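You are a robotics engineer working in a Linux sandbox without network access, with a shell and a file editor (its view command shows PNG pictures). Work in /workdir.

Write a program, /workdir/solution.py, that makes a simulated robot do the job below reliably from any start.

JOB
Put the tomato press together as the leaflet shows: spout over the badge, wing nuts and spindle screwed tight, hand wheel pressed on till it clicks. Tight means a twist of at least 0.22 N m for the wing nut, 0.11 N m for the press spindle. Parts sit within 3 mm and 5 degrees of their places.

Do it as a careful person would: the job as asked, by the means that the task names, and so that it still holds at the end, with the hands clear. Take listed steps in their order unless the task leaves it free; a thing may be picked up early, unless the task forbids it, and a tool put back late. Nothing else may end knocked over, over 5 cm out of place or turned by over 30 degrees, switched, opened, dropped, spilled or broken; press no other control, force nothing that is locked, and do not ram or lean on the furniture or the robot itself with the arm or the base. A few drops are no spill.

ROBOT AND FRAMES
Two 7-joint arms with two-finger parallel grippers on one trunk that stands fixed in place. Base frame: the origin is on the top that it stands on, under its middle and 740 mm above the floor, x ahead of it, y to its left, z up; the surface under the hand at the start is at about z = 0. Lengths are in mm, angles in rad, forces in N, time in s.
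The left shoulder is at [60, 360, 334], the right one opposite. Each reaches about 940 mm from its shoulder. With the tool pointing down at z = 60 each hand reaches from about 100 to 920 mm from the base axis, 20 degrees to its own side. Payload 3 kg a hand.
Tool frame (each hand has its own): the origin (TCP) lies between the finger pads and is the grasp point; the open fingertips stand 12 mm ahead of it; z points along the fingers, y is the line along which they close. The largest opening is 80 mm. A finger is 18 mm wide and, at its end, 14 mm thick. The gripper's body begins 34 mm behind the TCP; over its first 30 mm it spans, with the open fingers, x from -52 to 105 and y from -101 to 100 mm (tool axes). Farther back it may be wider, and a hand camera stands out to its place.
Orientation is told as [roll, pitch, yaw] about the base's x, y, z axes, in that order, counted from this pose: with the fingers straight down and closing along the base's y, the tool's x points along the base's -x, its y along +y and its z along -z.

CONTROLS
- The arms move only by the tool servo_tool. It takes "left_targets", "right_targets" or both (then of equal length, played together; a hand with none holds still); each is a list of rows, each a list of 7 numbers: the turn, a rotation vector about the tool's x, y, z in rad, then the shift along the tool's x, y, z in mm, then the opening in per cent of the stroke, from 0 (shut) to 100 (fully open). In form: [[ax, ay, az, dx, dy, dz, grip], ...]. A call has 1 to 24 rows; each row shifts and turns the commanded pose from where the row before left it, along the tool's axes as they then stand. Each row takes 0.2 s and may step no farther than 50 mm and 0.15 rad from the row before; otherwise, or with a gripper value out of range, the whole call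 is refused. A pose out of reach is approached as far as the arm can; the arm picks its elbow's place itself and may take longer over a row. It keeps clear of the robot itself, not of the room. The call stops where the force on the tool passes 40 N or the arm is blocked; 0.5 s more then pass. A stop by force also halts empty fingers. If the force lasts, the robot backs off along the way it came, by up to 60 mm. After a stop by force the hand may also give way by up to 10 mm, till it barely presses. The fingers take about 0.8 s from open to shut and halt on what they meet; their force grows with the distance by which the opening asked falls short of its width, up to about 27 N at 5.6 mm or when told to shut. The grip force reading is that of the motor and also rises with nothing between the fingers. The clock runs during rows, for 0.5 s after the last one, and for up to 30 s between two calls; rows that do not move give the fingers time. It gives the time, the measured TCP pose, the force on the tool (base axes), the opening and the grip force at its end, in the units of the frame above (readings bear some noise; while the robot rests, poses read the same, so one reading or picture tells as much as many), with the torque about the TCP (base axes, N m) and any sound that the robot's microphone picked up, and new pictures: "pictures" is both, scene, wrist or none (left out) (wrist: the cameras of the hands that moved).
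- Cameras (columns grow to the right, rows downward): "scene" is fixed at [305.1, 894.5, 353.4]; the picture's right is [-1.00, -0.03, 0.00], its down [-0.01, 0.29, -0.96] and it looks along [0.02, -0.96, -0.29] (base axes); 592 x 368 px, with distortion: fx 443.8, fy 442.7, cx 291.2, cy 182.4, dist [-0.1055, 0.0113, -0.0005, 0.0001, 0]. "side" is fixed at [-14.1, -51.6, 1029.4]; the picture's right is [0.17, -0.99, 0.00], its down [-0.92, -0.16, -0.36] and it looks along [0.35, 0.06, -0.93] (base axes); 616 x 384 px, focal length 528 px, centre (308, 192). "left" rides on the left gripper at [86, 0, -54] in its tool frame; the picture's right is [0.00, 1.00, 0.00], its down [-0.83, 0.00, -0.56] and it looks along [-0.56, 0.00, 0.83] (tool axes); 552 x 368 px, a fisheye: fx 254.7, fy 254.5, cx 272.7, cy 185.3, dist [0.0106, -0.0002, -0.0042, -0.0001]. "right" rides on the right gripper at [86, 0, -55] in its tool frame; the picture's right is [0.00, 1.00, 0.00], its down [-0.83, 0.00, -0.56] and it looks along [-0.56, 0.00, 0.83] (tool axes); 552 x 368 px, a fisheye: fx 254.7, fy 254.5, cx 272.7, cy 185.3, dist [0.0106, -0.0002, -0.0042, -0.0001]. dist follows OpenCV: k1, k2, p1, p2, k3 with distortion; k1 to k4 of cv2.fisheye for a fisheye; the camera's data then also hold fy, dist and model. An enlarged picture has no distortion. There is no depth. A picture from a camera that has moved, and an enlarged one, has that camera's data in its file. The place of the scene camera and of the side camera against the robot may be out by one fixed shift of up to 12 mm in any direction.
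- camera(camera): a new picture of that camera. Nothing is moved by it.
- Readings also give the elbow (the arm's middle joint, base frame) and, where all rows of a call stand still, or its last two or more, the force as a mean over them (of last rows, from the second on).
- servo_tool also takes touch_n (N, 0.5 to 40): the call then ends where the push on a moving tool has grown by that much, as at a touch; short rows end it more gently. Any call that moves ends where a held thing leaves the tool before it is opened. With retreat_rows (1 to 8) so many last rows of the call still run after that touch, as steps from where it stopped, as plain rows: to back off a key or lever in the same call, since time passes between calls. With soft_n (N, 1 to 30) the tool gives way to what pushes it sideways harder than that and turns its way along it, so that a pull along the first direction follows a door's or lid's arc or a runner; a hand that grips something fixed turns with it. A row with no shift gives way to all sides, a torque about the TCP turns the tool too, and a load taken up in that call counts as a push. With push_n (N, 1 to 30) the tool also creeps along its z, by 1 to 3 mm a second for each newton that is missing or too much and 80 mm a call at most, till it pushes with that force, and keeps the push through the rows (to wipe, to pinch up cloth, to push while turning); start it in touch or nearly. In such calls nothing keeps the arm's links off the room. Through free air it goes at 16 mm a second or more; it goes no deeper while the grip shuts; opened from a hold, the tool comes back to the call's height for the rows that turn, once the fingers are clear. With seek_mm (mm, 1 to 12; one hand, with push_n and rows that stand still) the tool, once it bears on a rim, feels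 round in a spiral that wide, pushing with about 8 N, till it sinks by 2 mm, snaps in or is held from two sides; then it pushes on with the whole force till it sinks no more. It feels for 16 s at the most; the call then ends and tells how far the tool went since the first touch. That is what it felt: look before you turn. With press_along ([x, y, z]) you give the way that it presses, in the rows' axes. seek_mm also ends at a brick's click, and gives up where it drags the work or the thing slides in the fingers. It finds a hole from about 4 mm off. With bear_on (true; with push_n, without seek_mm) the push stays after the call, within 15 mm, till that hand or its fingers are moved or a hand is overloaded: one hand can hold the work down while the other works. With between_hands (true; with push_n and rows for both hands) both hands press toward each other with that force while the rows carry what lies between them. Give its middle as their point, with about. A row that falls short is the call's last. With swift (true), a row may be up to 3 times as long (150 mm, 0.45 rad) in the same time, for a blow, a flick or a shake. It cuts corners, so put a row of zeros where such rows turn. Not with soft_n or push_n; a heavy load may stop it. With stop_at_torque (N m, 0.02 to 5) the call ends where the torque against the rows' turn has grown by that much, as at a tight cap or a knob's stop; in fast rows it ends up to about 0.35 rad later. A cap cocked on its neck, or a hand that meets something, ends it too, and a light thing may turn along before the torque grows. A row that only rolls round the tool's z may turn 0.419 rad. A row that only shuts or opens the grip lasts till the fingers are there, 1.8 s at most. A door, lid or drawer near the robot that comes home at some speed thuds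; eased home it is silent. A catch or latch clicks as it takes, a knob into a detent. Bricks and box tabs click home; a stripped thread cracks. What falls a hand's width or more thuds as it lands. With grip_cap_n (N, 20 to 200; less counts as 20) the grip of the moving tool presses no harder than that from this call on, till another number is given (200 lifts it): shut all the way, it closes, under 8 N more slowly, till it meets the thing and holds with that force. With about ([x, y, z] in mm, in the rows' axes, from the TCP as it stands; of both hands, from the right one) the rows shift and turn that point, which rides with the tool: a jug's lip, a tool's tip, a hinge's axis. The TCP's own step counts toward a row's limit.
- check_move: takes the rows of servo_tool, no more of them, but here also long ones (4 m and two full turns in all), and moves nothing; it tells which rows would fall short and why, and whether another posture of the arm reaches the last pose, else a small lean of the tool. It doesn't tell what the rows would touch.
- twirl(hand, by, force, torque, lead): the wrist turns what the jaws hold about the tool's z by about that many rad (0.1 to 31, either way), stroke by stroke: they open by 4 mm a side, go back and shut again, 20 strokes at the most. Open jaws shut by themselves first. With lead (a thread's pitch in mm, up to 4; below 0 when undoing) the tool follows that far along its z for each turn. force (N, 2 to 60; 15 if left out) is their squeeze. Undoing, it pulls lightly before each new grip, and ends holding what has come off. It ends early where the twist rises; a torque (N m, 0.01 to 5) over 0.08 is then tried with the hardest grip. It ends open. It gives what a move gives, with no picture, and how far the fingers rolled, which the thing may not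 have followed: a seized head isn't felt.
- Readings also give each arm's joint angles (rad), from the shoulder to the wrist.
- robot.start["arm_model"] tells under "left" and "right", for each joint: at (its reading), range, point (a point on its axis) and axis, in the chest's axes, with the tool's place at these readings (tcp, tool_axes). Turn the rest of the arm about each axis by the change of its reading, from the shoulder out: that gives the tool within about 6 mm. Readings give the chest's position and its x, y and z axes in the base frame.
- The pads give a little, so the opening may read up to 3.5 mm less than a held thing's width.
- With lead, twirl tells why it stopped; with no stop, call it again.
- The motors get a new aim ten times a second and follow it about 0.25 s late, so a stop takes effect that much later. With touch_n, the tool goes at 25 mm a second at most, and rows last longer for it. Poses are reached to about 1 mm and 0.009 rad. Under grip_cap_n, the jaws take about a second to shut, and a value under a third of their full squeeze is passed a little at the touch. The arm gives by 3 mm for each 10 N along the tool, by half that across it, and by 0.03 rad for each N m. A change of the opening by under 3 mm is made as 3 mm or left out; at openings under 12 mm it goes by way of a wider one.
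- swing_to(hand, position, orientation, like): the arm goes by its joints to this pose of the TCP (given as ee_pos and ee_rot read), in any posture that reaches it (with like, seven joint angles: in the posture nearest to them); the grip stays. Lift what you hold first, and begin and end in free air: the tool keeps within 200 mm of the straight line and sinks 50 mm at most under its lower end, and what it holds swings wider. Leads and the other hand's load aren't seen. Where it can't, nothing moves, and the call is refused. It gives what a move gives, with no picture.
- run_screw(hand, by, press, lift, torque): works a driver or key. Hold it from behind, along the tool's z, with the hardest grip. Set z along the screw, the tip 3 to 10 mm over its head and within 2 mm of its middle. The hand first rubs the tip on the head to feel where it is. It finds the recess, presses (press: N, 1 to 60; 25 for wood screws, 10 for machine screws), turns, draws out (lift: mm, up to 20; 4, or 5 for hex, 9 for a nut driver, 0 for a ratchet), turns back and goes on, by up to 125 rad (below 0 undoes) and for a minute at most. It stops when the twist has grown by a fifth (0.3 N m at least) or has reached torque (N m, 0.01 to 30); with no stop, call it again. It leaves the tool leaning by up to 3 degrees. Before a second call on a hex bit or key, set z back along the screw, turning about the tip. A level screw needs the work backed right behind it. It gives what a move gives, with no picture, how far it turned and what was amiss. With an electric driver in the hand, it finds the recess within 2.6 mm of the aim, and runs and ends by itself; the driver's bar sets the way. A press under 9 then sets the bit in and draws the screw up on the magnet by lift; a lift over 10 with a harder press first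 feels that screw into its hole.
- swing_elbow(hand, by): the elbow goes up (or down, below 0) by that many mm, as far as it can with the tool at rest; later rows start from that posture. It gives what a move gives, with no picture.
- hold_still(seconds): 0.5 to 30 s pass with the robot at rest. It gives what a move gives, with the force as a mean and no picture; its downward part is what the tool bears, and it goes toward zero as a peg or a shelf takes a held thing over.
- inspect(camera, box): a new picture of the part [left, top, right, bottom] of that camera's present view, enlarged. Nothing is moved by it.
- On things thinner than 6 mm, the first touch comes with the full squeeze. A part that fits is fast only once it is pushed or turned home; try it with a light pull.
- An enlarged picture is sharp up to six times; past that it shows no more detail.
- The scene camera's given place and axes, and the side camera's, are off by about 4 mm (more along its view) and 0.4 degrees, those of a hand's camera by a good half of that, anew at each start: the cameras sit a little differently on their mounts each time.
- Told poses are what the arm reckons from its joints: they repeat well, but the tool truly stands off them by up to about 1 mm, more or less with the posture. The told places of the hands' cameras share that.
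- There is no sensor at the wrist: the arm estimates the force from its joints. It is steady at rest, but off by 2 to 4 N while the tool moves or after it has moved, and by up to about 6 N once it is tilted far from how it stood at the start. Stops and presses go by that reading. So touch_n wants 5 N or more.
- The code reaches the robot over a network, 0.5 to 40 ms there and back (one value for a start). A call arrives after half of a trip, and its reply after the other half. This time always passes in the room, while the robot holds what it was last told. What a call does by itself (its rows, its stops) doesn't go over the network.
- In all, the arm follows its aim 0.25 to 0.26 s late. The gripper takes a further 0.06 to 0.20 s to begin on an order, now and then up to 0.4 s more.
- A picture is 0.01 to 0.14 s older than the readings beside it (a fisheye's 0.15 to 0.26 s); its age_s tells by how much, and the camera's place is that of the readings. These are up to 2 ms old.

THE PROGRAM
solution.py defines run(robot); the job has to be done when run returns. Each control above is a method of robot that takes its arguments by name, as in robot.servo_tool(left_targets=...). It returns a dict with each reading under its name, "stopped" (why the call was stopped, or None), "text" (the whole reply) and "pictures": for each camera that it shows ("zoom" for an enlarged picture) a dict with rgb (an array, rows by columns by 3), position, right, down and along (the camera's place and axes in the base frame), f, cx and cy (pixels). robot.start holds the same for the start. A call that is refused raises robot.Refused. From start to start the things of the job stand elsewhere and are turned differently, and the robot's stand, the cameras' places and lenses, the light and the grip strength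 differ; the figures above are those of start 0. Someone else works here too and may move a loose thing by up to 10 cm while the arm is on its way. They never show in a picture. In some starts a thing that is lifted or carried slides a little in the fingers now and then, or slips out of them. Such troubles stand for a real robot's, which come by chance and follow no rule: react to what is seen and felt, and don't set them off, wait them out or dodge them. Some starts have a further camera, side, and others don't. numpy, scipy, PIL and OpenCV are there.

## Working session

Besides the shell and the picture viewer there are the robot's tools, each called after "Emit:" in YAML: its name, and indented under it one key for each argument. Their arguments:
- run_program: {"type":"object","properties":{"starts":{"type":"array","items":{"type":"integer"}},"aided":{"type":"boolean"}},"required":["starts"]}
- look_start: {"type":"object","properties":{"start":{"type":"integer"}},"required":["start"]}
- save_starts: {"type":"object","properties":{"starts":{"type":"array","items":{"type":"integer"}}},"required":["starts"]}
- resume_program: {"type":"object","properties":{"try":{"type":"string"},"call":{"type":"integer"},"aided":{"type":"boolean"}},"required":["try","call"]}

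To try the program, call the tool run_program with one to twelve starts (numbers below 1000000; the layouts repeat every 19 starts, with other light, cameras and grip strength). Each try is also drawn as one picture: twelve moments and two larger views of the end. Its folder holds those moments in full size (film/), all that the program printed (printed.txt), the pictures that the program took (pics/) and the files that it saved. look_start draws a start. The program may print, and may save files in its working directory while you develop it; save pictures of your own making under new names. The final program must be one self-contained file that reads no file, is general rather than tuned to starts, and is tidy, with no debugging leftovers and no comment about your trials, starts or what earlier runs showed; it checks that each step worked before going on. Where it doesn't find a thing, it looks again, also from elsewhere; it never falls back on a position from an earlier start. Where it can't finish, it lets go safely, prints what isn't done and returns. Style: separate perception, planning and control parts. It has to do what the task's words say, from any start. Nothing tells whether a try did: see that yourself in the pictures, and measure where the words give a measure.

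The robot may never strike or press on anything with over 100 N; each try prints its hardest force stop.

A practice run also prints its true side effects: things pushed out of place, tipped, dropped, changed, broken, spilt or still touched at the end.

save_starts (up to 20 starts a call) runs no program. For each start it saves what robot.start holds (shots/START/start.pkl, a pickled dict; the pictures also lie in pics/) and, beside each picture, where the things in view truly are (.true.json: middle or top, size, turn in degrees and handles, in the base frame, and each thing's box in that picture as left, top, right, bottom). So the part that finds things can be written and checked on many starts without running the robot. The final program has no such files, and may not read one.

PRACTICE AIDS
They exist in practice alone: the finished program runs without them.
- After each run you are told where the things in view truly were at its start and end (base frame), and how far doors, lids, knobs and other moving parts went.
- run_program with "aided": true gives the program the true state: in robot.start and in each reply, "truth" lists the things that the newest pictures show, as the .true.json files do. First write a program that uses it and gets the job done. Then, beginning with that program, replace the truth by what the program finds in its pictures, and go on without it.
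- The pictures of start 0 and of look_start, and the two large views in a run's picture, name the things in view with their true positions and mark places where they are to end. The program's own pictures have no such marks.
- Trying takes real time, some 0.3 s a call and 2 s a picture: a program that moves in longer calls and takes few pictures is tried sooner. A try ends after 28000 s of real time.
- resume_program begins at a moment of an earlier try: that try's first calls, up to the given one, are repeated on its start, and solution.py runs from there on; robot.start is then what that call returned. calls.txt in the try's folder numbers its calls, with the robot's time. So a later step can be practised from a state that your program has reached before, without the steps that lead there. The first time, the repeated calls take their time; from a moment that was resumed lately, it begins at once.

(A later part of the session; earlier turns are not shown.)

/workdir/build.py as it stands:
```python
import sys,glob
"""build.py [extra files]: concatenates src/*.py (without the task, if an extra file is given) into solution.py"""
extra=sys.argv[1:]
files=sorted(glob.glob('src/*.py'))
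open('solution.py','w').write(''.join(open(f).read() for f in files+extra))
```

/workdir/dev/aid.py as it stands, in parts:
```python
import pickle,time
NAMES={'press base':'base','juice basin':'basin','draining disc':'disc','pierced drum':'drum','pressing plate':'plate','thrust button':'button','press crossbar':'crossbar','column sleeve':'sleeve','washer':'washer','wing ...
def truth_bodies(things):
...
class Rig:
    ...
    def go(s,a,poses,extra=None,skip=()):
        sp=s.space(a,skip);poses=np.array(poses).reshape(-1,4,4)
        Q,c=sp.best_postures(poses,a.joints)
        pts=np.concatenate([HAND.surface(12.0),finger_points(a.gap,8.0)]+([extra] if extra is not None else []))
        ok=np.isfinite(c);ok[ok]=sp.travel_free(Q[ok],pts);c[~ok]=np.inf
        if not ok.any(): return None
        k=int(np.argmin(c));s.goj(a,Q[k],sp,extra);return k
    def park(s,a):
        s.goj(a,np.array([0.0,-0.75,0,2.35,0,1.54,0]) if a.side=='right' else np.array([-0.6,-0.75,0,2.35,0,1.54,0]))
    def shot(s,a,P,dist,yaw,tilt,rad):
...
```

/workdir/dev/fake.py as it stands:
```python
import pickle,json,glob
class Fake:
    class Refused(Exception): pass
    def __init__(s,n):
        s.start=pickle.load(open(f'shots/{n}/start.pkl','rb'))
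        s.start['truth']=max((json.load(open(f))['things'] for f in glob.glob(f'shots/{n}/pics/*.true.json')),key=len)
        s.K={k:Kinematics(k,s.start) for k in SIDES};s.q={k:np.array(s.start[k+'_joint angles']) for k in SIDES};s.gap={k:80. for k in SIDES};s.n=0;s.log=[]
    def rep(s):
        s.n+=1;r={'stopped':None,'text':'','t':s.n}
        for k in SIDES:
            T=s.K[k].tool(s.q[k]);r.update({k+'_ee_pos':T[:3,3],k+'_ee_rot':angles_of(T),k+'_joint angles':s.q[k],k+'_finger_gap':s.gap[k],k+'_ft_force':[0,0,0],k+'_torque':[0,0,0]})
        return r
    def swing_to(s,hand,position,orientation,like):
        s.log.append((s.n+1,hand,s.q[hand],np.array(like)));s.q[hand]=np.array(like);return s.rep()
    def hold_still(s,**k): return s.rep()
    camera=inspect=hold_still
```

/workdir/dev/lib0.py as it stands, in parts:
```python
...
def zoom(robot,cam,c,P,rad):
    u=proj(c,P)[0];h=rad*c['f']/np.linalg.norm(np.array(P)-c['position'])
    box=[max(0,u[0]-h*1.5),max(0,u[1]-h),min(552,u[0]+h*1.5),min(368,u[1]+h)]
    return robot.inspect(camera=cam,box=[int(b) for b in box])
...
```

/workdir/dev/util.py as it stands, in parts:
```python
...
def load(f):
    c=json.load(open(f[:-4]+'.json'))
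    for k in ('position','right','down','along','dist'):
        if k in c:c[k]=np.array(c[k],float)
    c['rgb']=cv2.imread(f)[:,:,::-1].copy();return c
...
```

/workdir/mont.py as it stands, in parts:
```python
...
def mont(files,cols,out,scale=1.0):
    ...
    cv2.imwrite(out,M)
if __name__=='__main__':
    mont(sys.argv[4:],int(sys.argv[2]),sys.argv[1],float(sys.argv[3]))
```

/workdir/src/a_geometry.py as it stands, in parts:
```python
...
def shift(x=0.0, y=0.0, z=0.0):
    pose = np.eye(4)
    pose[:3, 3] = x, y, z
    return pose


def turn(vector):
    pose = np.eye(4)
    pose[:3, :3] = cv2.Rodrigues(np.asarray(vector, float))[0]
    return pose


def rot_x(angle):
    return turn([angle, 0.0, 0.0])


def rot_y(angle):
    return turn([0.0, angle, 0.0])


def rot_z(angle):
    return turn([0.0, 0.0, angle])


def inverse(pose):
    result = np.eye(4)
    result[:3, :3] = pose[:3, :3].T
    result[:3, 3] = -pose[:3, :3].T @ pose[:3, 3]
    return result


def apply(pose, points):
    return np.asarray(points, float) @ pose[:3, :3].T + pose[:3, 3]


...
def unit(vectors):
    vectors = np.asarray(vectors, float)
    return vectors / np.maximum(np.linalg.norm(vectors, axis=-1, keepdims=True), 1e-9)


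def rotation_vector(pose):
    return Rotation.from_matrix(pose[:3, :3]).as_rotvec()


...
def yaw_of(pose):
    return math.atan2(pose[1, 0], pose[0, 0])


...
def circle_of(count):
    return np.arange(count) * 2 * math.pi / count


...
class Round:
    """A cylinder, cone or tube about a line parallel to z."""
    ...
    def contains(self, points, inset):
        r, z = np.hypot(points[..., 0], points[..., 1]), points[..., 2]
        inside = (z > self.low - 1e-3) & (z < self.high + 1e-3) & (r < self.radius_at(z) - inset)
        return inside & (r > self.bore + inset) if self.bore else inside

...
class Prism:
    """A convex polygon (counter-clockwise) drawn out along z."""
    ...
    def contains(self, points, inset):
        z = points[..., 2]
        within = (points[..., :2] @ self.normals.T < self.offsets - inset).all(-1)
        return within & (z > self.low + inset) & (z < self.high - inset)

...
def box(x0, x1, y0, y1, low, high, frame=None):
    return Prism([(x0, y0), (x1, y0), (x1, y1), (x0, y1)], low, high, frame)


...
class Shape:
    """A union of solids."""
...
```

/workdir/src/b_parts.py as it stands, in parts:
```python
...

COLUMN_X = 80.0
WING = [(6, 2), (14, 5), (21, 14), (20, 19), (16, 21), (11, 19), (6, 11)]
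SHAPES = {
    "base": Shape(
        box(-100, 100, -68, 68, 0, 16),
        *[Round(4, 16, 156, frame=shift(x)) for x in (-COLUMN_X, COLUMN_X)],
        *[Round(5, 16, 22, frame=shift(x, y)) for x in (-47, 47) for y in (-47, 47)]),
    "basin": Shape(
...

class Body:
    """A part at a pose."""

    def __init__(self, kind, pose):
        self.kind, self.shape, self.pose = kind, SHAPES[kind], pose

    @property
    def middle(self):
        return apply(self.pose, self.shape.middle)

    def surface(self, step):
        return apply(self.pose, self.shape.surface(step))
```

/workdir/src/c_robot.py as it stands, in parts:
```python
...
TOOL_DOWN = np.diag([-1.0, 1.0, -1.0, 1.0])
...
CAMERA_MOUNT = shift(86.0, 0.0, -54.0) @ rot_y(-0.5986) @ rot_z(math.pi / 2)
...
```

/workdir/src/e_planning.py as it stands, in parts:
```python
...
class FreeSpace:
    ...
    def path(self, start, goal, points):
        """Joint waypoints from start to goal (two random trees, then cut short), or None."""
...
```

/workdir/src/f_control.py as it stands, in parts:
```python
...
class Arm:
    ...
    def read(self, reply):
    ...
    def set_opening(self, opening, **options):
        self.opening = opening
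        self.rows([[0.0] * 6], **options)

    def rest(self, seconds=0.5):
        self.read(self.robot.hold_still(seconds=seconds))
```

View /workdir/v/a.png

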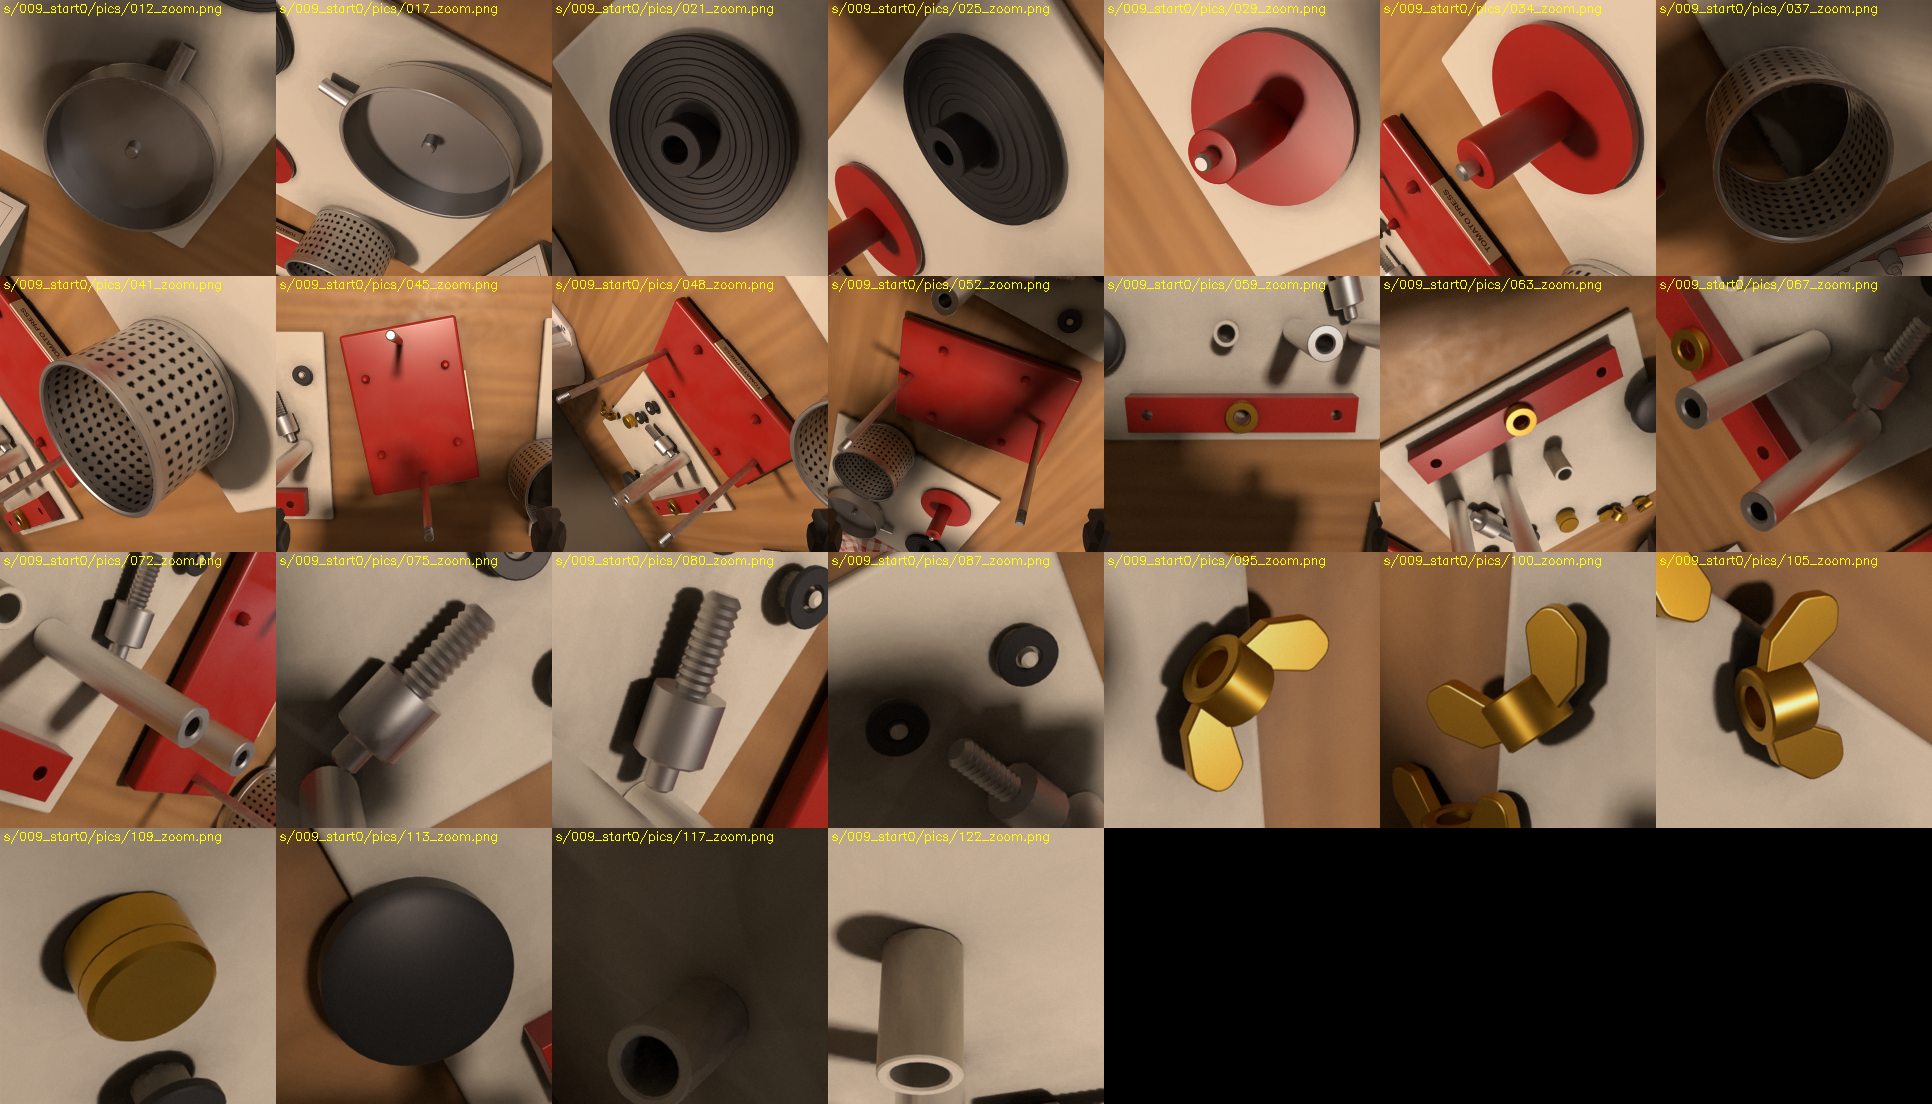

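```bash
cd /workdir; cat > src/d_vision.py <<'E'


# ======================================================================================
# Perception I: pictures, and fitting a part's edges to them
# ======================================================================================

def camera_pose(picture):
    axes = np.column_stack([picture["right"], picture["down"], picture["along"]])
    pose = shift(*picture["position"])
    pose[:3, :3] = Rotation.from_matrix(axes).as_matrix()
    return pose


def look_up(image, pixels):
    """Bilinear samples of an image; zero outside it."""
    flat = pixels.reshape(-1, 2).astype(np.float32)
    padded = np.pad(flat, ((0, -len(flat) % 512 + 512), (0, 0))).reshape(-1, 512, 2)
    values = cv2.remap(image, padded, None, cv2.INTER_LINEAR)
    return values.reshape(-1, *image.shape[2:])[:len(flat)].reshape(*pixels.shape[:-1], *image.shape[2:])


class View:
    """A picture without distortion, with its camera and the things known to block its sight."""

    def __init__(self, rgb, pose, focal, centre, blockers=()):
        self.rgb, self.pose, self.focal, self.centre = rgb, pose, focal, np.array(centre, float)
        self.blockers = list(blockers)
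        self.size = np.array(rgb.shape[1::-1])
        self.smooth = cv2.GaussianBlur(rgb.astype(np.float32), (0, 0), 1.0)
        gx, gy = (cv2.Sobel(self.smooth, cv2.CV_32F, *order, scale=1 / 8) for order in ((1, 0), (0, 1)))
        tensor = np.stack([(gx * gx).mean(2), (gx * gy).mean(2), (gy * gy).mean(2)], -1)
        grain = np.percentile(np.sqrt(tensor[::3, ::3, 0] + tensor[::3, ::3, 2]), 40)
        brightness = cv2.GaussianBlur(self.smooth.mean(2), (0, 0), 4.0)
        self.tensor = tensor / ((0.012 * brightness + 1.5 * grain + 0.05) ** 2)[..., None]

    @property
    def eye(self):
        return self.pose[:3, 3]

    def project(self, points):
        local = (points - self.eye) @ self.pose[:3, :3]
        return local[..., :2] / np.maximum(local[..., 2:], 1.0) * self.focal + self.centre

    def rays(self, pixels):
        flat = (np.asarray(pixels, float) - self.centre) / self.focal
        return unit(np.concatenate([flat, np.ones_like(flat[..., :1])], -1) @ self.pose[:3, :3].T)

    def shows(self, points, border=3):
        pixels = self.project(points)
        return ((pixels > border) & (pixels < self.size - 1 - border)).all(-1)

    def pixel_size(self, point):
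        return np.linalg.norm(point - self.eye) / self.focal

    def edge_strength(self, pixels, direction):
        """0 to 1: how clearly an edge runs through each pixel in the given direction."""
        xx, xy, yy = np.moveaxis(look_up(self.tensor, pixels), -1, 0)
        c, s = direction[..., 0], direction[..., 1]
        along = np.maximum(xx * c * c + 2 * xy * c * s + yy * s * s, 0)
        excess = np.maximum(np.sqrt(np.maximum(xx + yy - along, 0)) - 1.5 * np.sqrt(along), 0)
        return excess / (excess + 1.0)


def hidden_by(shape, pose, points, eye):
    """Which points the shape at this pose hides from the eye."""
    to_local = inverse(pose)
    points, eye = apply(to_local, points), apply(to_local, eye)
    directions = unit(eye - points)
    with np.errstate(divide="ignore", invalid="ignore"):
        bounds = (np.stack([shape.low - 0.5, shape.high + 0.5])[:, None] - points) / directions
    first = np.maximum(bounds.min(0).max(1), 0.8)
    last = np.minimum(bounds.max(0).min(1), np.linalg.norm(eye - points, axis=1))
    hidden = last > first
    if hidden.any():
        count = int(np.clip((last - first)[hidden].max() / 1.5, 6, 70))
        depths = first[hidden, None] + (last - first)[hidden, None] * np.linspace(0, 1, count) ** 1.4
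        samples = points[hidden, None] + depths[..., None] * directions[hidden, None]
        hidden[hidden] = shape.contains(samples, 0.15).any(1)
    return hidden


def visible_edges(shape, pose, view, others=(), step=None):
    """Points and tangents, in the shape's frame, of the edges that the view should show."""
    step = step or float(np.clip(shape.reach / 16, 1.2, 6.0))
    points, tangents = shape.edges(apply(inverse(pose), view.eye), step)
    world = apply(pose, points)
    seen = view.shows(world)
    seen &= np.abs((unit(world - view.eye) * (tangents @ pose[:3, :3].T)).sum(1)) < 0.95
    for blocker, place in [(shape, pose), *view.blockers, *others]:
        seen[seen] = ~hidden_by(blocker, place, world[seen], view.eye)
    return points[seen], tangents[seen]


def match_edges(view, points, tangents, spread):
    """For each edge point: the normal across the line of sight, how far off the picture's edge
    lies along it (mm), and how sure that is."""
    normals = unit(np.cross(tangents, points - view.eye))
    pixel = view.pixel_size(points.mean(0))
    spread = max(spread, 1.2 * pixel)
    step = max(0.7 * pixel, spread / 8)
    offsets = np.arange(-int(2.5 * spread / step) - 1, int(2.5 * spread / step) + 2) * step
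    direction = unit(view.project(points + 0.2 * tangents) - view.project(points))
    profile = view.edge_strength(view.project(points[:, None] + offsets[:, None] * normals[:, None]),
                                 direction[:, None])
    before, here, after = profile[:, :-2], profile[:, 1:-1], profile[:, 2:]
    peak = offsets[1:-1] + step * np.clip((after - before) / np.maximum(4 * here - 2 * before - 2 * after, 1e-6), -0.5, 0.5)
    weight = ((here > before) & (here >= after)) * here ** 3 * np.exp(-0.5 * (peak / spread) ** 2)
    total = weight.sum(1)
    return normals, (weight * peak).sum(1) / (total + 1e-9), total / (total + 0.08)


def edge_equations(view, pose, edges, spread, pivot):
    """Normal equations for a small turn about the pivot and a shift that align the edges."""
    if len(edges[0]) < 4:
        return np.zeros((6, 6)), np.zeros(6)
    points = apply(pose, edges[0])
    normals, offsets, weights = match_edges(view, points, edges[1] @ pose[:3, :3].T, spread)
    rows = np.c_[np.cross(points - pivot, normals), normals]
    weights = weights / (0.3 * spread + view.pixel_size(pivot)) ** 2 / 4
    return (rows.T * weights) @ rows, (rows.T * weights) @ offsets


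def nudged(pose, twist, pivot):
    return shift(*(pivot + twist[3:])) @ turn(twist[:3]) @ shift(*-pivot) @ pose


FREE = (0.5, 0.5, 0.5, 30.0, 30.0, 30.0)
LEVEL = (1e-4, 1e-4, 0.5, 30.0, 30.0, 30.0)


def fit_pose(shape, pose, views, spreads=(3.0, 1.5, 0.7, 0.35), doubt=FREE, others=()):
    """The pose near the given one at which the shape's edges lie on those of the pictures.
    doubt: how far the pose may be off, as turns about and shifts along the base axes."""
    prior, total = np.diag(1 / np.square(doubt)), np.zeros(6)
    for spread in spreads:
        edges = [visible_edges(shape, pose, view, others) for view in views]
        for _ in range(5):
            pivot = apply(pose, shape.middle)
            matrix, vector = prior.copy(), -prior @ total
            for view, seen in zip(views, edges):
                a, b = edge_equations(view, pose, seen, spread, pivot)
                matrix, vector = matrix + a, vector + b
            twist = 1.3 * np.linalg.solve(matrix, vector)
            pose, total = nudged(pose, twist, pivot), total + twist
            if np.linalg.norm(twist[3:]) + shape.reach * np.linalg.norm(twist[:3]) < 0.04 * spread:
                break
    return pose


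def edge_support(shape, pose, views, others=(), tolerance=0.5):
    """0 to 1: the share of the shape's visible edges that the pictures confirm."""
    values = []
    for view in views:
        points, tangents = visible_edges(shape, pose, view, others)
        if len(points) >= 4:
            values.append(match_edges(view, apply(pose, points), tangents @ pose[:3, :3].T, tolerance)[2])
    return float(np.concatenate(values).mean()) if values else 0.0
E
cat > dev/vis.py <<'E'
import glob,sys,json,pickle,time
sys.path.insert(0,'/workdir/dev');sys.path.insert(0,'/workdir')
import util,mont
exec(''.join(open(f).read() for f in sorted(glob.glob('/workdir/src/*.py'))+['/workdir/dev/aid.py']))
np.set_printoptions(suppress=True,linewidth=200,precision=3)
def view_of(f,fix=np.eye(4)):
    c=util.load(f);return View(c['rgb'],camera_pose(c)@fix,c['f'],(c['cx']-.5,c['cy']-.5))
def draw(v,items,scale=1.,gain=None,crop=None):
    im=v.rgb[:,:,::-1].astype(np.float32);g=gain or 200/np.percentile(im,97)
    im=cv2.resize(np.clip(255*(im*g/255)**0.75,0,255).astype(np.uint8),None,fx=scale,fy=scale,interpolation=cv2.INTER_CUBIC)
    allu=[]
    for sh,pose in items:
        p,t=visible_edges(sh,pose,v)
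        U=(v.project(apply(pose,p))+.5)*scale-.5;allu.append(U)
        for u in U: cv2.circle(im,(int(round(u[0]*16)),int(round(u[1]*16))),14,(0,255,0),-1,cv2.LINE_AA,4)
    if crop and len(allu[0]):
        lo=np.maximum(allu[0].min(0)-crop,0).astype(int);hi=(allu[0].max(0)+crop).astype(int);im=im[lo[1]:hi[1],lo[0]:hi[0]]
    return im
def bundle(items,fix,spreads=(4,3,2,1.5,1,0.7,.5,.35,.35)):
    """items: [shape,pose,[views],doubt]; views carry .told"""
    for sp in spreads:
        for it in range(4):
            n=len(items);A=np.zeros((6*n+6,)*2);b=np.zeros(6*n+6)
            for k,(sh,pose,views,doubt) in enumerate(items):
                piv=apply(pose,sh.middle);s=slice(6*k,6*k+6);A[s,s]+=np.diag(1/np.square(doubt))
                for v in views:
                    v.pose=v.told@fix
                    a,c=edge_equations(v,pose,visible_edges(sh,pose,v),sp,piv)
                    R=v.pose[:3,:3];d=piv-v.eye;D=np.array([[0,-d[2],d[1]],[d[2],0,-d[0]],[-d[1],d[0],0]])
                    M=np.zeros((6,6*n+6));M[:,s]=np.eye(6);M[:3,-6:-3]=-R;M[3:,-6:-3]=D@R;M[3:,-3:]=-R
                    A+=M.T@a@M;b+=M.T@c
            A[-6:,-6:]+=np.diag([1e4]*3+[.1]*3)
            x=np.linalg.solve(A,b)
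            for k,i in enumerate(items): i[1]=nudged(i[1],x[6*k:6*k+6],apply(i[1],i[0].middle))
            fix=fix@shift(*x[-3:])@turn(x[-6:-3])
    for i in items:
        for v in i[2]: v.pose=v.told@fix
    return fix
def profile(pose,views,rmax,zmin,zmax,s):
    rs=np.arange(0,rmax,s);zs=np.arange(zmax,zmin,-s);a=circle_of(72);out=[]
    P=np.stack(np.broadcast_arrays(rs[None,:,None]*np.cos(a),rs[None,:,None]*np.sin(a),zs[:,None,None]),-1);T=np.c_[-np.sin(a),np.cos(a),0*a]
    W=apply(pose,P);acc=0
    for v in views:
        u=v.project(W);d=unit(v.project(W+.2*T@pose[:3,:3].T)-u);acc=acc+(v.edge_strength(u,d)**2).mean(-1)
    im=cv2.cvtColor((np.clip(acc/acc.max(),0,1)**1.5*255).astype(np.uint8),cv2.COLOR_GRAY2BGR)
    from scipy.ndimage import maximum_filter
    pk=np.argwhere((acc==maximum_filter(acc,int(1.2/s)*2+1))&(acc>.4*acc.max()))
    return im,[(round(float(rs[j]),1),round(float(zs[i]),1),round(float(acc[i,j]/len(views)),2)) for i,j in pk]
def plane(v,frame,x0,x1,y0,y1,s,grid=5):
    xs=np.arange(x0,x1,s);ys=np.arange(y1,y0,-s);P=np.stack(np.broadcast_arrays(xs[None],ys[:,None],0.),-1)
    im=look_up(v.rgb,v.project(apply(frame,P)))[:,:,::-1].astype(np.float32);im=np.clip(255*(im/np.percentile(im,98))**.7,0,255).astype(np.uint8).copy()
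    for x in np.arange(np.ceil(x0/grid)*grid,x1,grid):
        k=int(round((x-x0)/s));im[::4,k:k+1]=(255,255,0);cv2.putText(im,'%g'%x,(k+1,10),0,.33,(255,0,0))
    for y in np.arange(np.ceil(y0/grid)*grid,y1,grid):
        k=int(round((y1-y)/s));im[k:k+1,::4]=(255,255,0);cv2.putText(im,'%g'%y,(0,k-1),0,.33,(255,0,0))
    return im
E
cat > dev/m1.py <<'E'
exec(open('dev/vis.py').read())
F=sorted(glob.glob('runs/009_start0/pics/*zoom.png'));V=[view_of(f) for f in F]
for v in V: v.told=v.pose.copy()
B=truth_bodies(json.load(open('shots/0/pics/000_side.true.json'))['things'])
by={};[by.setdefault(b.kind,[]).append(b) for b in B]
def it(k,vs,n=0,d=LEVEL): return [SHAPES[k],by[k][n].pose,[V[i] for i in vs],d]
L=[it('basin',[0,1]),it('disc',[2,3]),it('plate',[4,5]),it('drum',[6,7]),it('base',[8,9,10])]
fl=bundle(L,np.eye(4))
R=[it('crossbar',[11,12]),it('sleeve',[13,14,11,12],0),it('sleeve',[13,14,11,12],1),it('spindle',[15,16,14],0,FREE),it('washer',[17,12],0),it('washer',[17,12],1),it('nut',[18,19,20],1,FREE),it('button',[21,12]),it('wheel',[22,12])]
fr=bundle(R,np.eye(4))
for v in V[22:]: v.pose=v.told@fr
for f in (fl,fr): print(f[:3,3],np.degrees(rotation_vector(f)))
for i in L+R: print(i[1][:3,3],round(math.degrees(yaw_of(i[1])),2),round(edge_support(i[0],i[1],i[2]),2))
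if __name__=='__main__':
    for name,i in (('basin',L[0]),('disc',L[1]),('plate',L[2]),('drum',L[3]),('sleeve',R[1]),('washer',R[5]),('button',R[7]),('wheel',R[8])):
        print(name,profile(i[1],i[2],i[0].high[0]+3,-3,i[0].high[2]+4,0.25)[1])
    mont.mont([draw(V[k],[i[:2]],1.1) for k,i in ((1,L[0]),(3,L[1]),(5,L[2]),(7,L[3]),(10,L[4]),(12,R[0]))],3,'v/a.png')
E
python3 dev/m1.py
```

```text
[-0.31  -0.226 -2.397] [-0.026  0.211 -0.722]
[ 0.462  0.534 -1.108] [ 0.042 -0.036  0.364]
[411.703 362.727   7.708] -89.35 0.7
[255.219 367.727   8.955] -91.84 0.8
[268.386 213.083   8.291] -90.7 0.8
[395.    152.261   7.161] -171.54 0.79
[312.21  -15.971  -0.181] -168.98 0.58
[ 429.809 -250.751    7.106] -90.2 0.77
[ 359.931 -150.246    6.377] -93.54 0.58
[ 359.872 -205.511    6.208] -89.98 0.75
[ 336.445 -183.233    4.434] -121.48 0.19
[ 273.866 -145.059    8.589] -90.06 0.72
[ 273.102 -197.224    9.551] -90.0 0.4
[ 235.241 -303.501   15.723] -136.41 0.8
[ 261.619 -240.989    5.804] -119.56 0.85
[ 364.61  -374.955    4.53 ] 76.06 0.67
basin [(60.2, 25.8, 0.58), (57.5, 25.2, 0.56), (3.5, 14.2, 0.3), (5.2, 13.0, 0.35), (5.0, 4.0, 0.31), (60.0, 1.0, 0.28)]
disc [(12.2, 23.5, 0.34), (5.8, 21.0, 0.76), (11.8, 21.0, 0.46), (9.0, 18.5, 0.31), (25.0, 16.5, 0.33), (0.0, 13.5, 0.35), (27.5, 13.2, 0.31), (33.8, 12.0, 0.34), (22.0, 11.5, 0.33), (35.2, 11.0, 0.36), (40.0, 10.5, 0.33), (38.8, 8.2, 0.47), (25.0, 7.5, 0.46), (18.0, 7.2, 0.45), (27.0, 7.2, 0.39), (32.0, 7.2, 0.46), (20.2, 6.5, 0.39), (38.8, 6.5, 0.47), (43.5, 6.2, 0.7), (26.8, 5.2, 0.43), (33.8, 5.2, 0.44), (40.8, 5.2, 0.42), (46.2, 2.2, 0.43), (43.8, 0.0, 0.4)]
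plate [(0.0, 68.0, 0.4), (2.8, 64.5, 0.6), (4.0, 63.0, 0.52), (1.8, 62.2, 0.33), (0.0, 61.0, 0.38), (11.8, 56.0, 0.7), (4.5, 55.5, 0.31), (3.2, 52.2, 0.29), (0.0, 49.2, 0.32), (43.5, 6.0, 0.71), (44.8, 3.5, 0.45)]
drum [(48.0, 66.2, 0.64), (45.0, 65.8, 0.67), (46.8, 61.8, 0.3), (48.0, 61.2, 0.31), (46.8, 45.8, 0.27), (48.5, 5.0, 0.33), (44.2, 2.5, 0.29), (46.2, 2.0, 0.29), (45.0, 1.2, 0.29), (46.5, -1.2, 0.36)]
sleeve [(10.0, 109.8, 0.26), (4.5, 109.5, 0.39), (7.0, 107.5, 0.16), (5.8, 74.8, 0.21), (10.0, 1.0, 0.18)]
washer [(3.2, 4.0, 0.39), (11.2, 2.8, 0.24), (10.2, -1.5, 0.17)]
button [(12.2, 13.8, 0.71), (12.0, 1.0, 0.32), (11.2, -0.5, 0.31)]
wheel [(28.0, 27.0, 0.42), (30.0, 23.8, 0.23), (28.2, 18.2, 0.21)]
```

View /workdir/v/a.png

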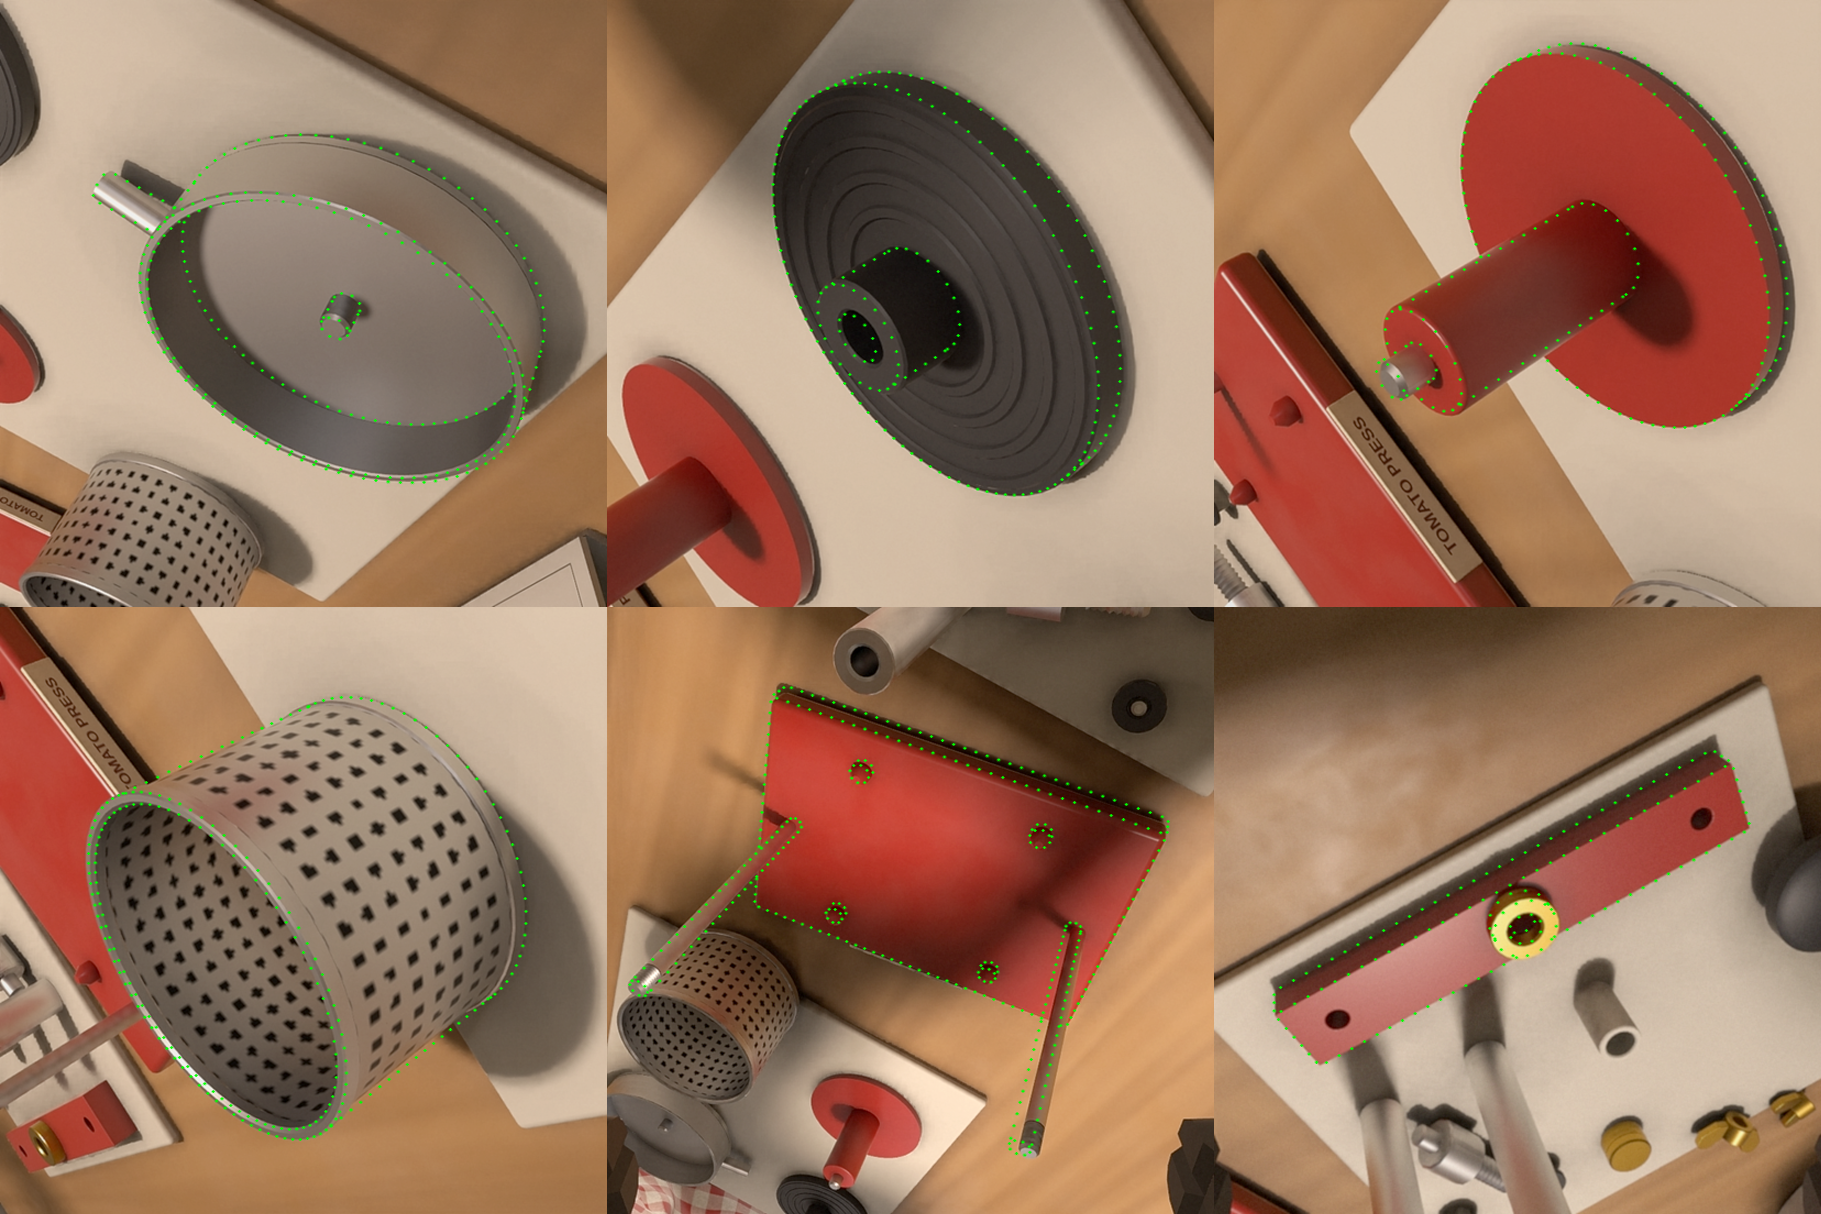

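```bash
cd /workdir; cat > dev/m2.py <<'E'
__name__='x'
exec(open('dev/m1.py').read())
base=L[4][1]
# columns, fitted on their own
col=Shape(Round(4,16,156))
for x in (-82,82):
    p=fit_pose(col,base@shift(x),V[8:11],doubt=LEVEL);print('col',(inverse(base)@p)[:3,3],profile(p,V[8:11],7,140,160,.2)[1])
for x in(-47,47):
    p=fit_pose(Shape(Round(5,16,21)),base@shift(x,-47),V[8:11],doubt=(1e-4,1e-4,1e-4,5,5,.1));print('stud',(inverse(base)@p)[:3,3],profile(p,V[8:11],7,13,30,.2)[1])
cb=R[0][1]
for x in (-82,82):
    p=fit_pose(Shape(Round(4.7,15.9,16)),cb@shift(x),V[11:13],doubt=(1e-4,1e-4,1e-4,5,5,.01));print('hole',(inverse(cb)@p)[:3,3],profile(p,V[11:13],7,13,19,.1)[1])
print('boss',profile(cb,V[11:13],16,13,28,.15)[1])
best=max(((edge_support(SHAPES['spindle'],p,[V[15],V[16]]),k,p) for k,p in enumerate(fit_pose(SHAPES['spindle'],shift(319,-171,20)@rot_z(a)@rot_y(math.pi/2)@shift(z=-32.5),[V[15],V[16]],(4,3,2,1,.5,.3)) for a in circle_of(18))));sp=best[2];print(best[0],sp)
fr_=np.eye(4);fr_[:3,1]=sp[:3,2];fr_[:3,2]=unit(np.cross(np.cross(sp[:3,2],V[16].eye-sp[:3,3]),sp[:3,2]));fr_[:3,0]=np.cross(fr_[:3,1],fr_[:3,2]);fr_[:3,3]=sp[:3,3]
nut=R[6][1];print(nut)
tube=fit_pose(Shape(Round(9,0,34,bore=6.5)),shift(355,-255,8),[V[11],V[12],V[23],V[24]],(8,5,3,2,1,.5),LEVEL);print('tube',tube[:3,3],profile(tube,[V[11],V[12],V[23],V[24]],12,-3,45,.2)[1])
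s=1 if nut[2,1]>0 else -1
ims=[plane(V[16],fr_,-16,16,-5,70,.12),plane(V[18],nut@rot_x(math.pi/2)@shift(z=-2*s),-25,25,-5,26,.08),plane(V[19],nut@rot_x(math.pi/2)@shift(z=-2*s),-25,25,-5,26,.08)]
im=np.zeros((630,1900,3),np.uint8);x=0
for i in ims: im[:i.shape[0],x:x+i.shape[1]]=i;x+=i.shape[1]+5
b=plane(V[9],base@shift(y=-68)@rot_x(math.pi/2),-110,110,-6,28,.18,10);im[400:400+b.shape[0],280:280+b.shape[1]]=b
w=draw(V[17],[],.68);im[:w.shape[0],1525:1525+w.shape[1]]=w[:,:375]
cv2.imwrite('v/a.png',im)
E
python3 dev/m2.py | tail -22
```

```text
[ 336.445 -183.233    4.434] -121.48 0.19
[ 273.866 -145.059    8.589] -90.06 0.72
[ 273.102 -197.224    9.551] -90.0 0.4
[ 235.241 -303.501   15.723] -136.41 0.8
[ 261.619 -240.989    5.804] -119.56 0.85
[ 364.61  -374.955    4.53 ] 76.06 0.67
col [-81.972  -0.231   1.179] [(2.6, 155.6, 0.33), (4.4, 154.8, 0.28), (1.2, 146.6, 0.15), (3.4, 143.2, 0.25), (0.0, 142.4, 0.29)]
col [82.834  1.362  1.452] [(3.0, 156.0, 0.47), (0.0, 154.6, 0.3), (3.4, 151.8, 0.33), (3.6, 149.6, 0.32), (3.0, 147.0, 0.32), (3.0, 143.2, 0.43)]
stud [-47.167 -46.254   0.019] [(5.4, 18.0, 0.33), (0.2, 13.2, 0.19)]
stud [ 46.964 -46.505   0.05 ] [(5.0, 29.6, 0.27), (2.0, 27.6, 0.35), (2.0, 24.0, 0.28), (5.2, 18.0, 0.52), (0.0, 13.4, 0.26)]
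hole [-82.086  -0.141  -0.   ] [(4.9, 15.7, 0.79)]
hole [81.908 -0.165 -0.   ] [(4.8, 16.0, 0.73)]
boss [(7.6, 24.1, 0.74), (13.5, 24.0, 0.69)]
0.5789770153850256 [[  -0.066   -0.275    0.959  287.158]
 [   0.325    0.903    0.281 -180.58 ]
 [  -0.943    0.33     0.03    16.182]
 [   0.       0.       0.       1.   ]]
[[  -0.724   -0.018   -0.689  235.241]
 [  -0.689    0.022    0.724 -303.501]
 [   0.003    1.      -0.028   15.723]
 [   0.       0.       0.       1.   ]]
tube [ 359.33  -262.404    6.57 ] [(9.4, 34.6, 0.42), (6.8, 34.2, 0.76)]
```

View /workdir/v/a.png

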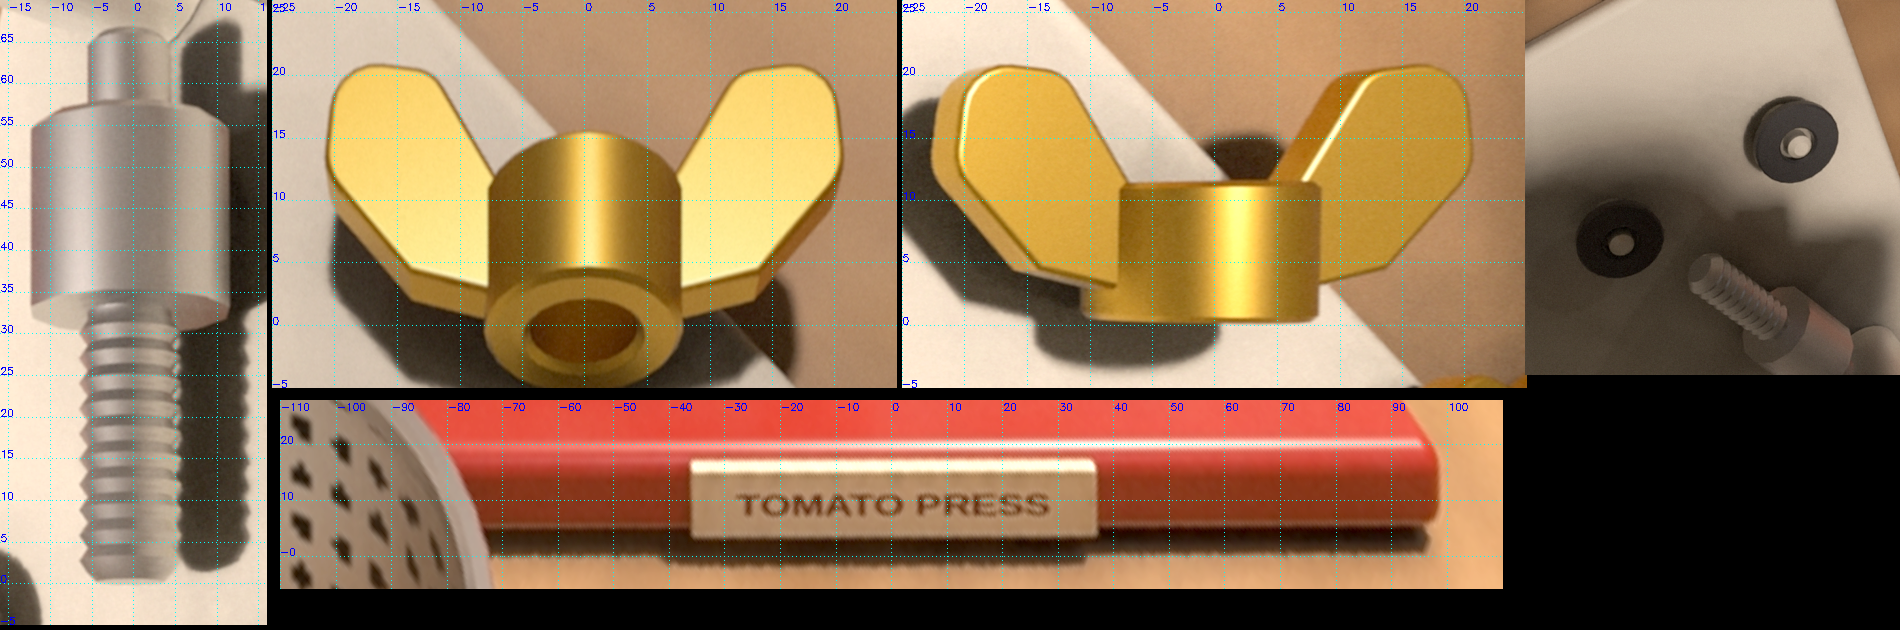

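```bash
cd /workdir; python3 - <<'E'
s=open('src/b_parts.py').read()
a=s.index('COLUMN_X =');b=s.index('class Body')
s=s[:a]+'''COLUMN_X = 82.0
WING = [(6.5, 3), (14, 4.7), (20.6, 12), (20.3, 17.5), (18, 20.5), (13, 20.4), (6.5, 10.5)]

SHAPES = {
    "base": Shape(
        box(-99, 99, -67, 67, 1, 17), box(-36, 36, -70, -67, 3, 15),
        *[Round(4, 17, 155.5, frame=shift(x)) for x in (-COLUMN_X, COLUMN_X)],
        *[Round(5.2, 17, 22, frame=shift(x, y)) for x in (-46.7, 46.7) for y in (-46.7, 46.7)]),
    "basin": Shape(
        Round(60, 0, 26, bore=57.5), Round(57.5, 0, 4), Round(5, 4, 13.5),
        Round(5, 59, 84, frame=shift(z=9) @ rot_x(math.pi / 2))),
    "disc": Shape(Round(43.5, 0, 7), Round(11.8, 7, 22, bore=5.8)),
    "drum": Shape(Round(48, 0, 66, bore=45)),
    "plate": Shape(Round(43.5, 0, 6), Round(11.8, 6, 56), Round(4, 56, 63.5)),
    "button": Shape(Round(12, 0, 13.3)),
    "sleeve": Shape(Round(10, 0, 110, bore=4.7)),
    "crossbar": Shape(box(-100, 100, -16, 16, 0, 16), Round(13.5, 16, 24, bore=7.5),
                      *[Round(4.8, 15.9, 16.1, frame=shift(x)) for x in (-COLUMN_X, COLUMN_X)]),
    "washer": Shape(Round(11, 0, 3, bore=4.8)),
    "nut": Shape(Round(8, 0, 11, bore=4.3),
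                 *[Prism(WING, -2, 2, rot_z(a) @ rot_x(math.pi / 2)) for a in (0, math.pi)]),
    "spindle": Shape(Round(6.2, 0, 32), Round(12, 32, 56), Round(5, 56, 65)),
    "wheel": Shape(Round(12, 0, 15), Round(28, 15, 26)),
    "leaflet": Shape(Prism([(-97, 0), (97, 0), (97, 268), (48, 268)], -210, 210, rot_x(math.pi / 2))),
}


'''+s[b:]
open('src/b_parts.py','w').write(s)
E
cat > dev/x4.py <<'E'
def run(robot):
    g=Rig(robot,walls=(690,-535));L,R=g.arms['left'],g.arms['right']
    base=[b for b in g.bodies if b.kind=='base'][0]
    g.park(R)
    for A in (L,R):
        for yaw,tilt in ((0,.5),(1.3,.5),(-1.3,.5),(2.6,.4),(-2.6,.4),(0,.1)):
            g.shot(A,base.pose[:3,3]+[0,0,60],380,yaw,tilt,150)
        g.go(A,[shift(420,330 if A is L else -330,330)@rot_y(-0.4)@TOOL_DOWN])
        for gap in (76,48,20):
            A.set_opening(gap);A.rest();print(A.gap)
            for sgn in (-1,1):
                p=apply(inverse(CAMERA_MOUNT),[0,sgn*(gap/2+8),-3]);th=math.atan2(math.hypot(p[0],p[1]),p[2]);u=np.array([273,185])+254.7*th*unit(p[:2])
                robot.inspect(camera=A.side,box=[int(u[0]-50),int(u[1]-50),int(u[0]+50),int(u[1]+50)])
        A.set_opening(80);g.park(A)
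E
python3 build.py dev/aid.py dev/x4.py
```

```text
(no output)
```

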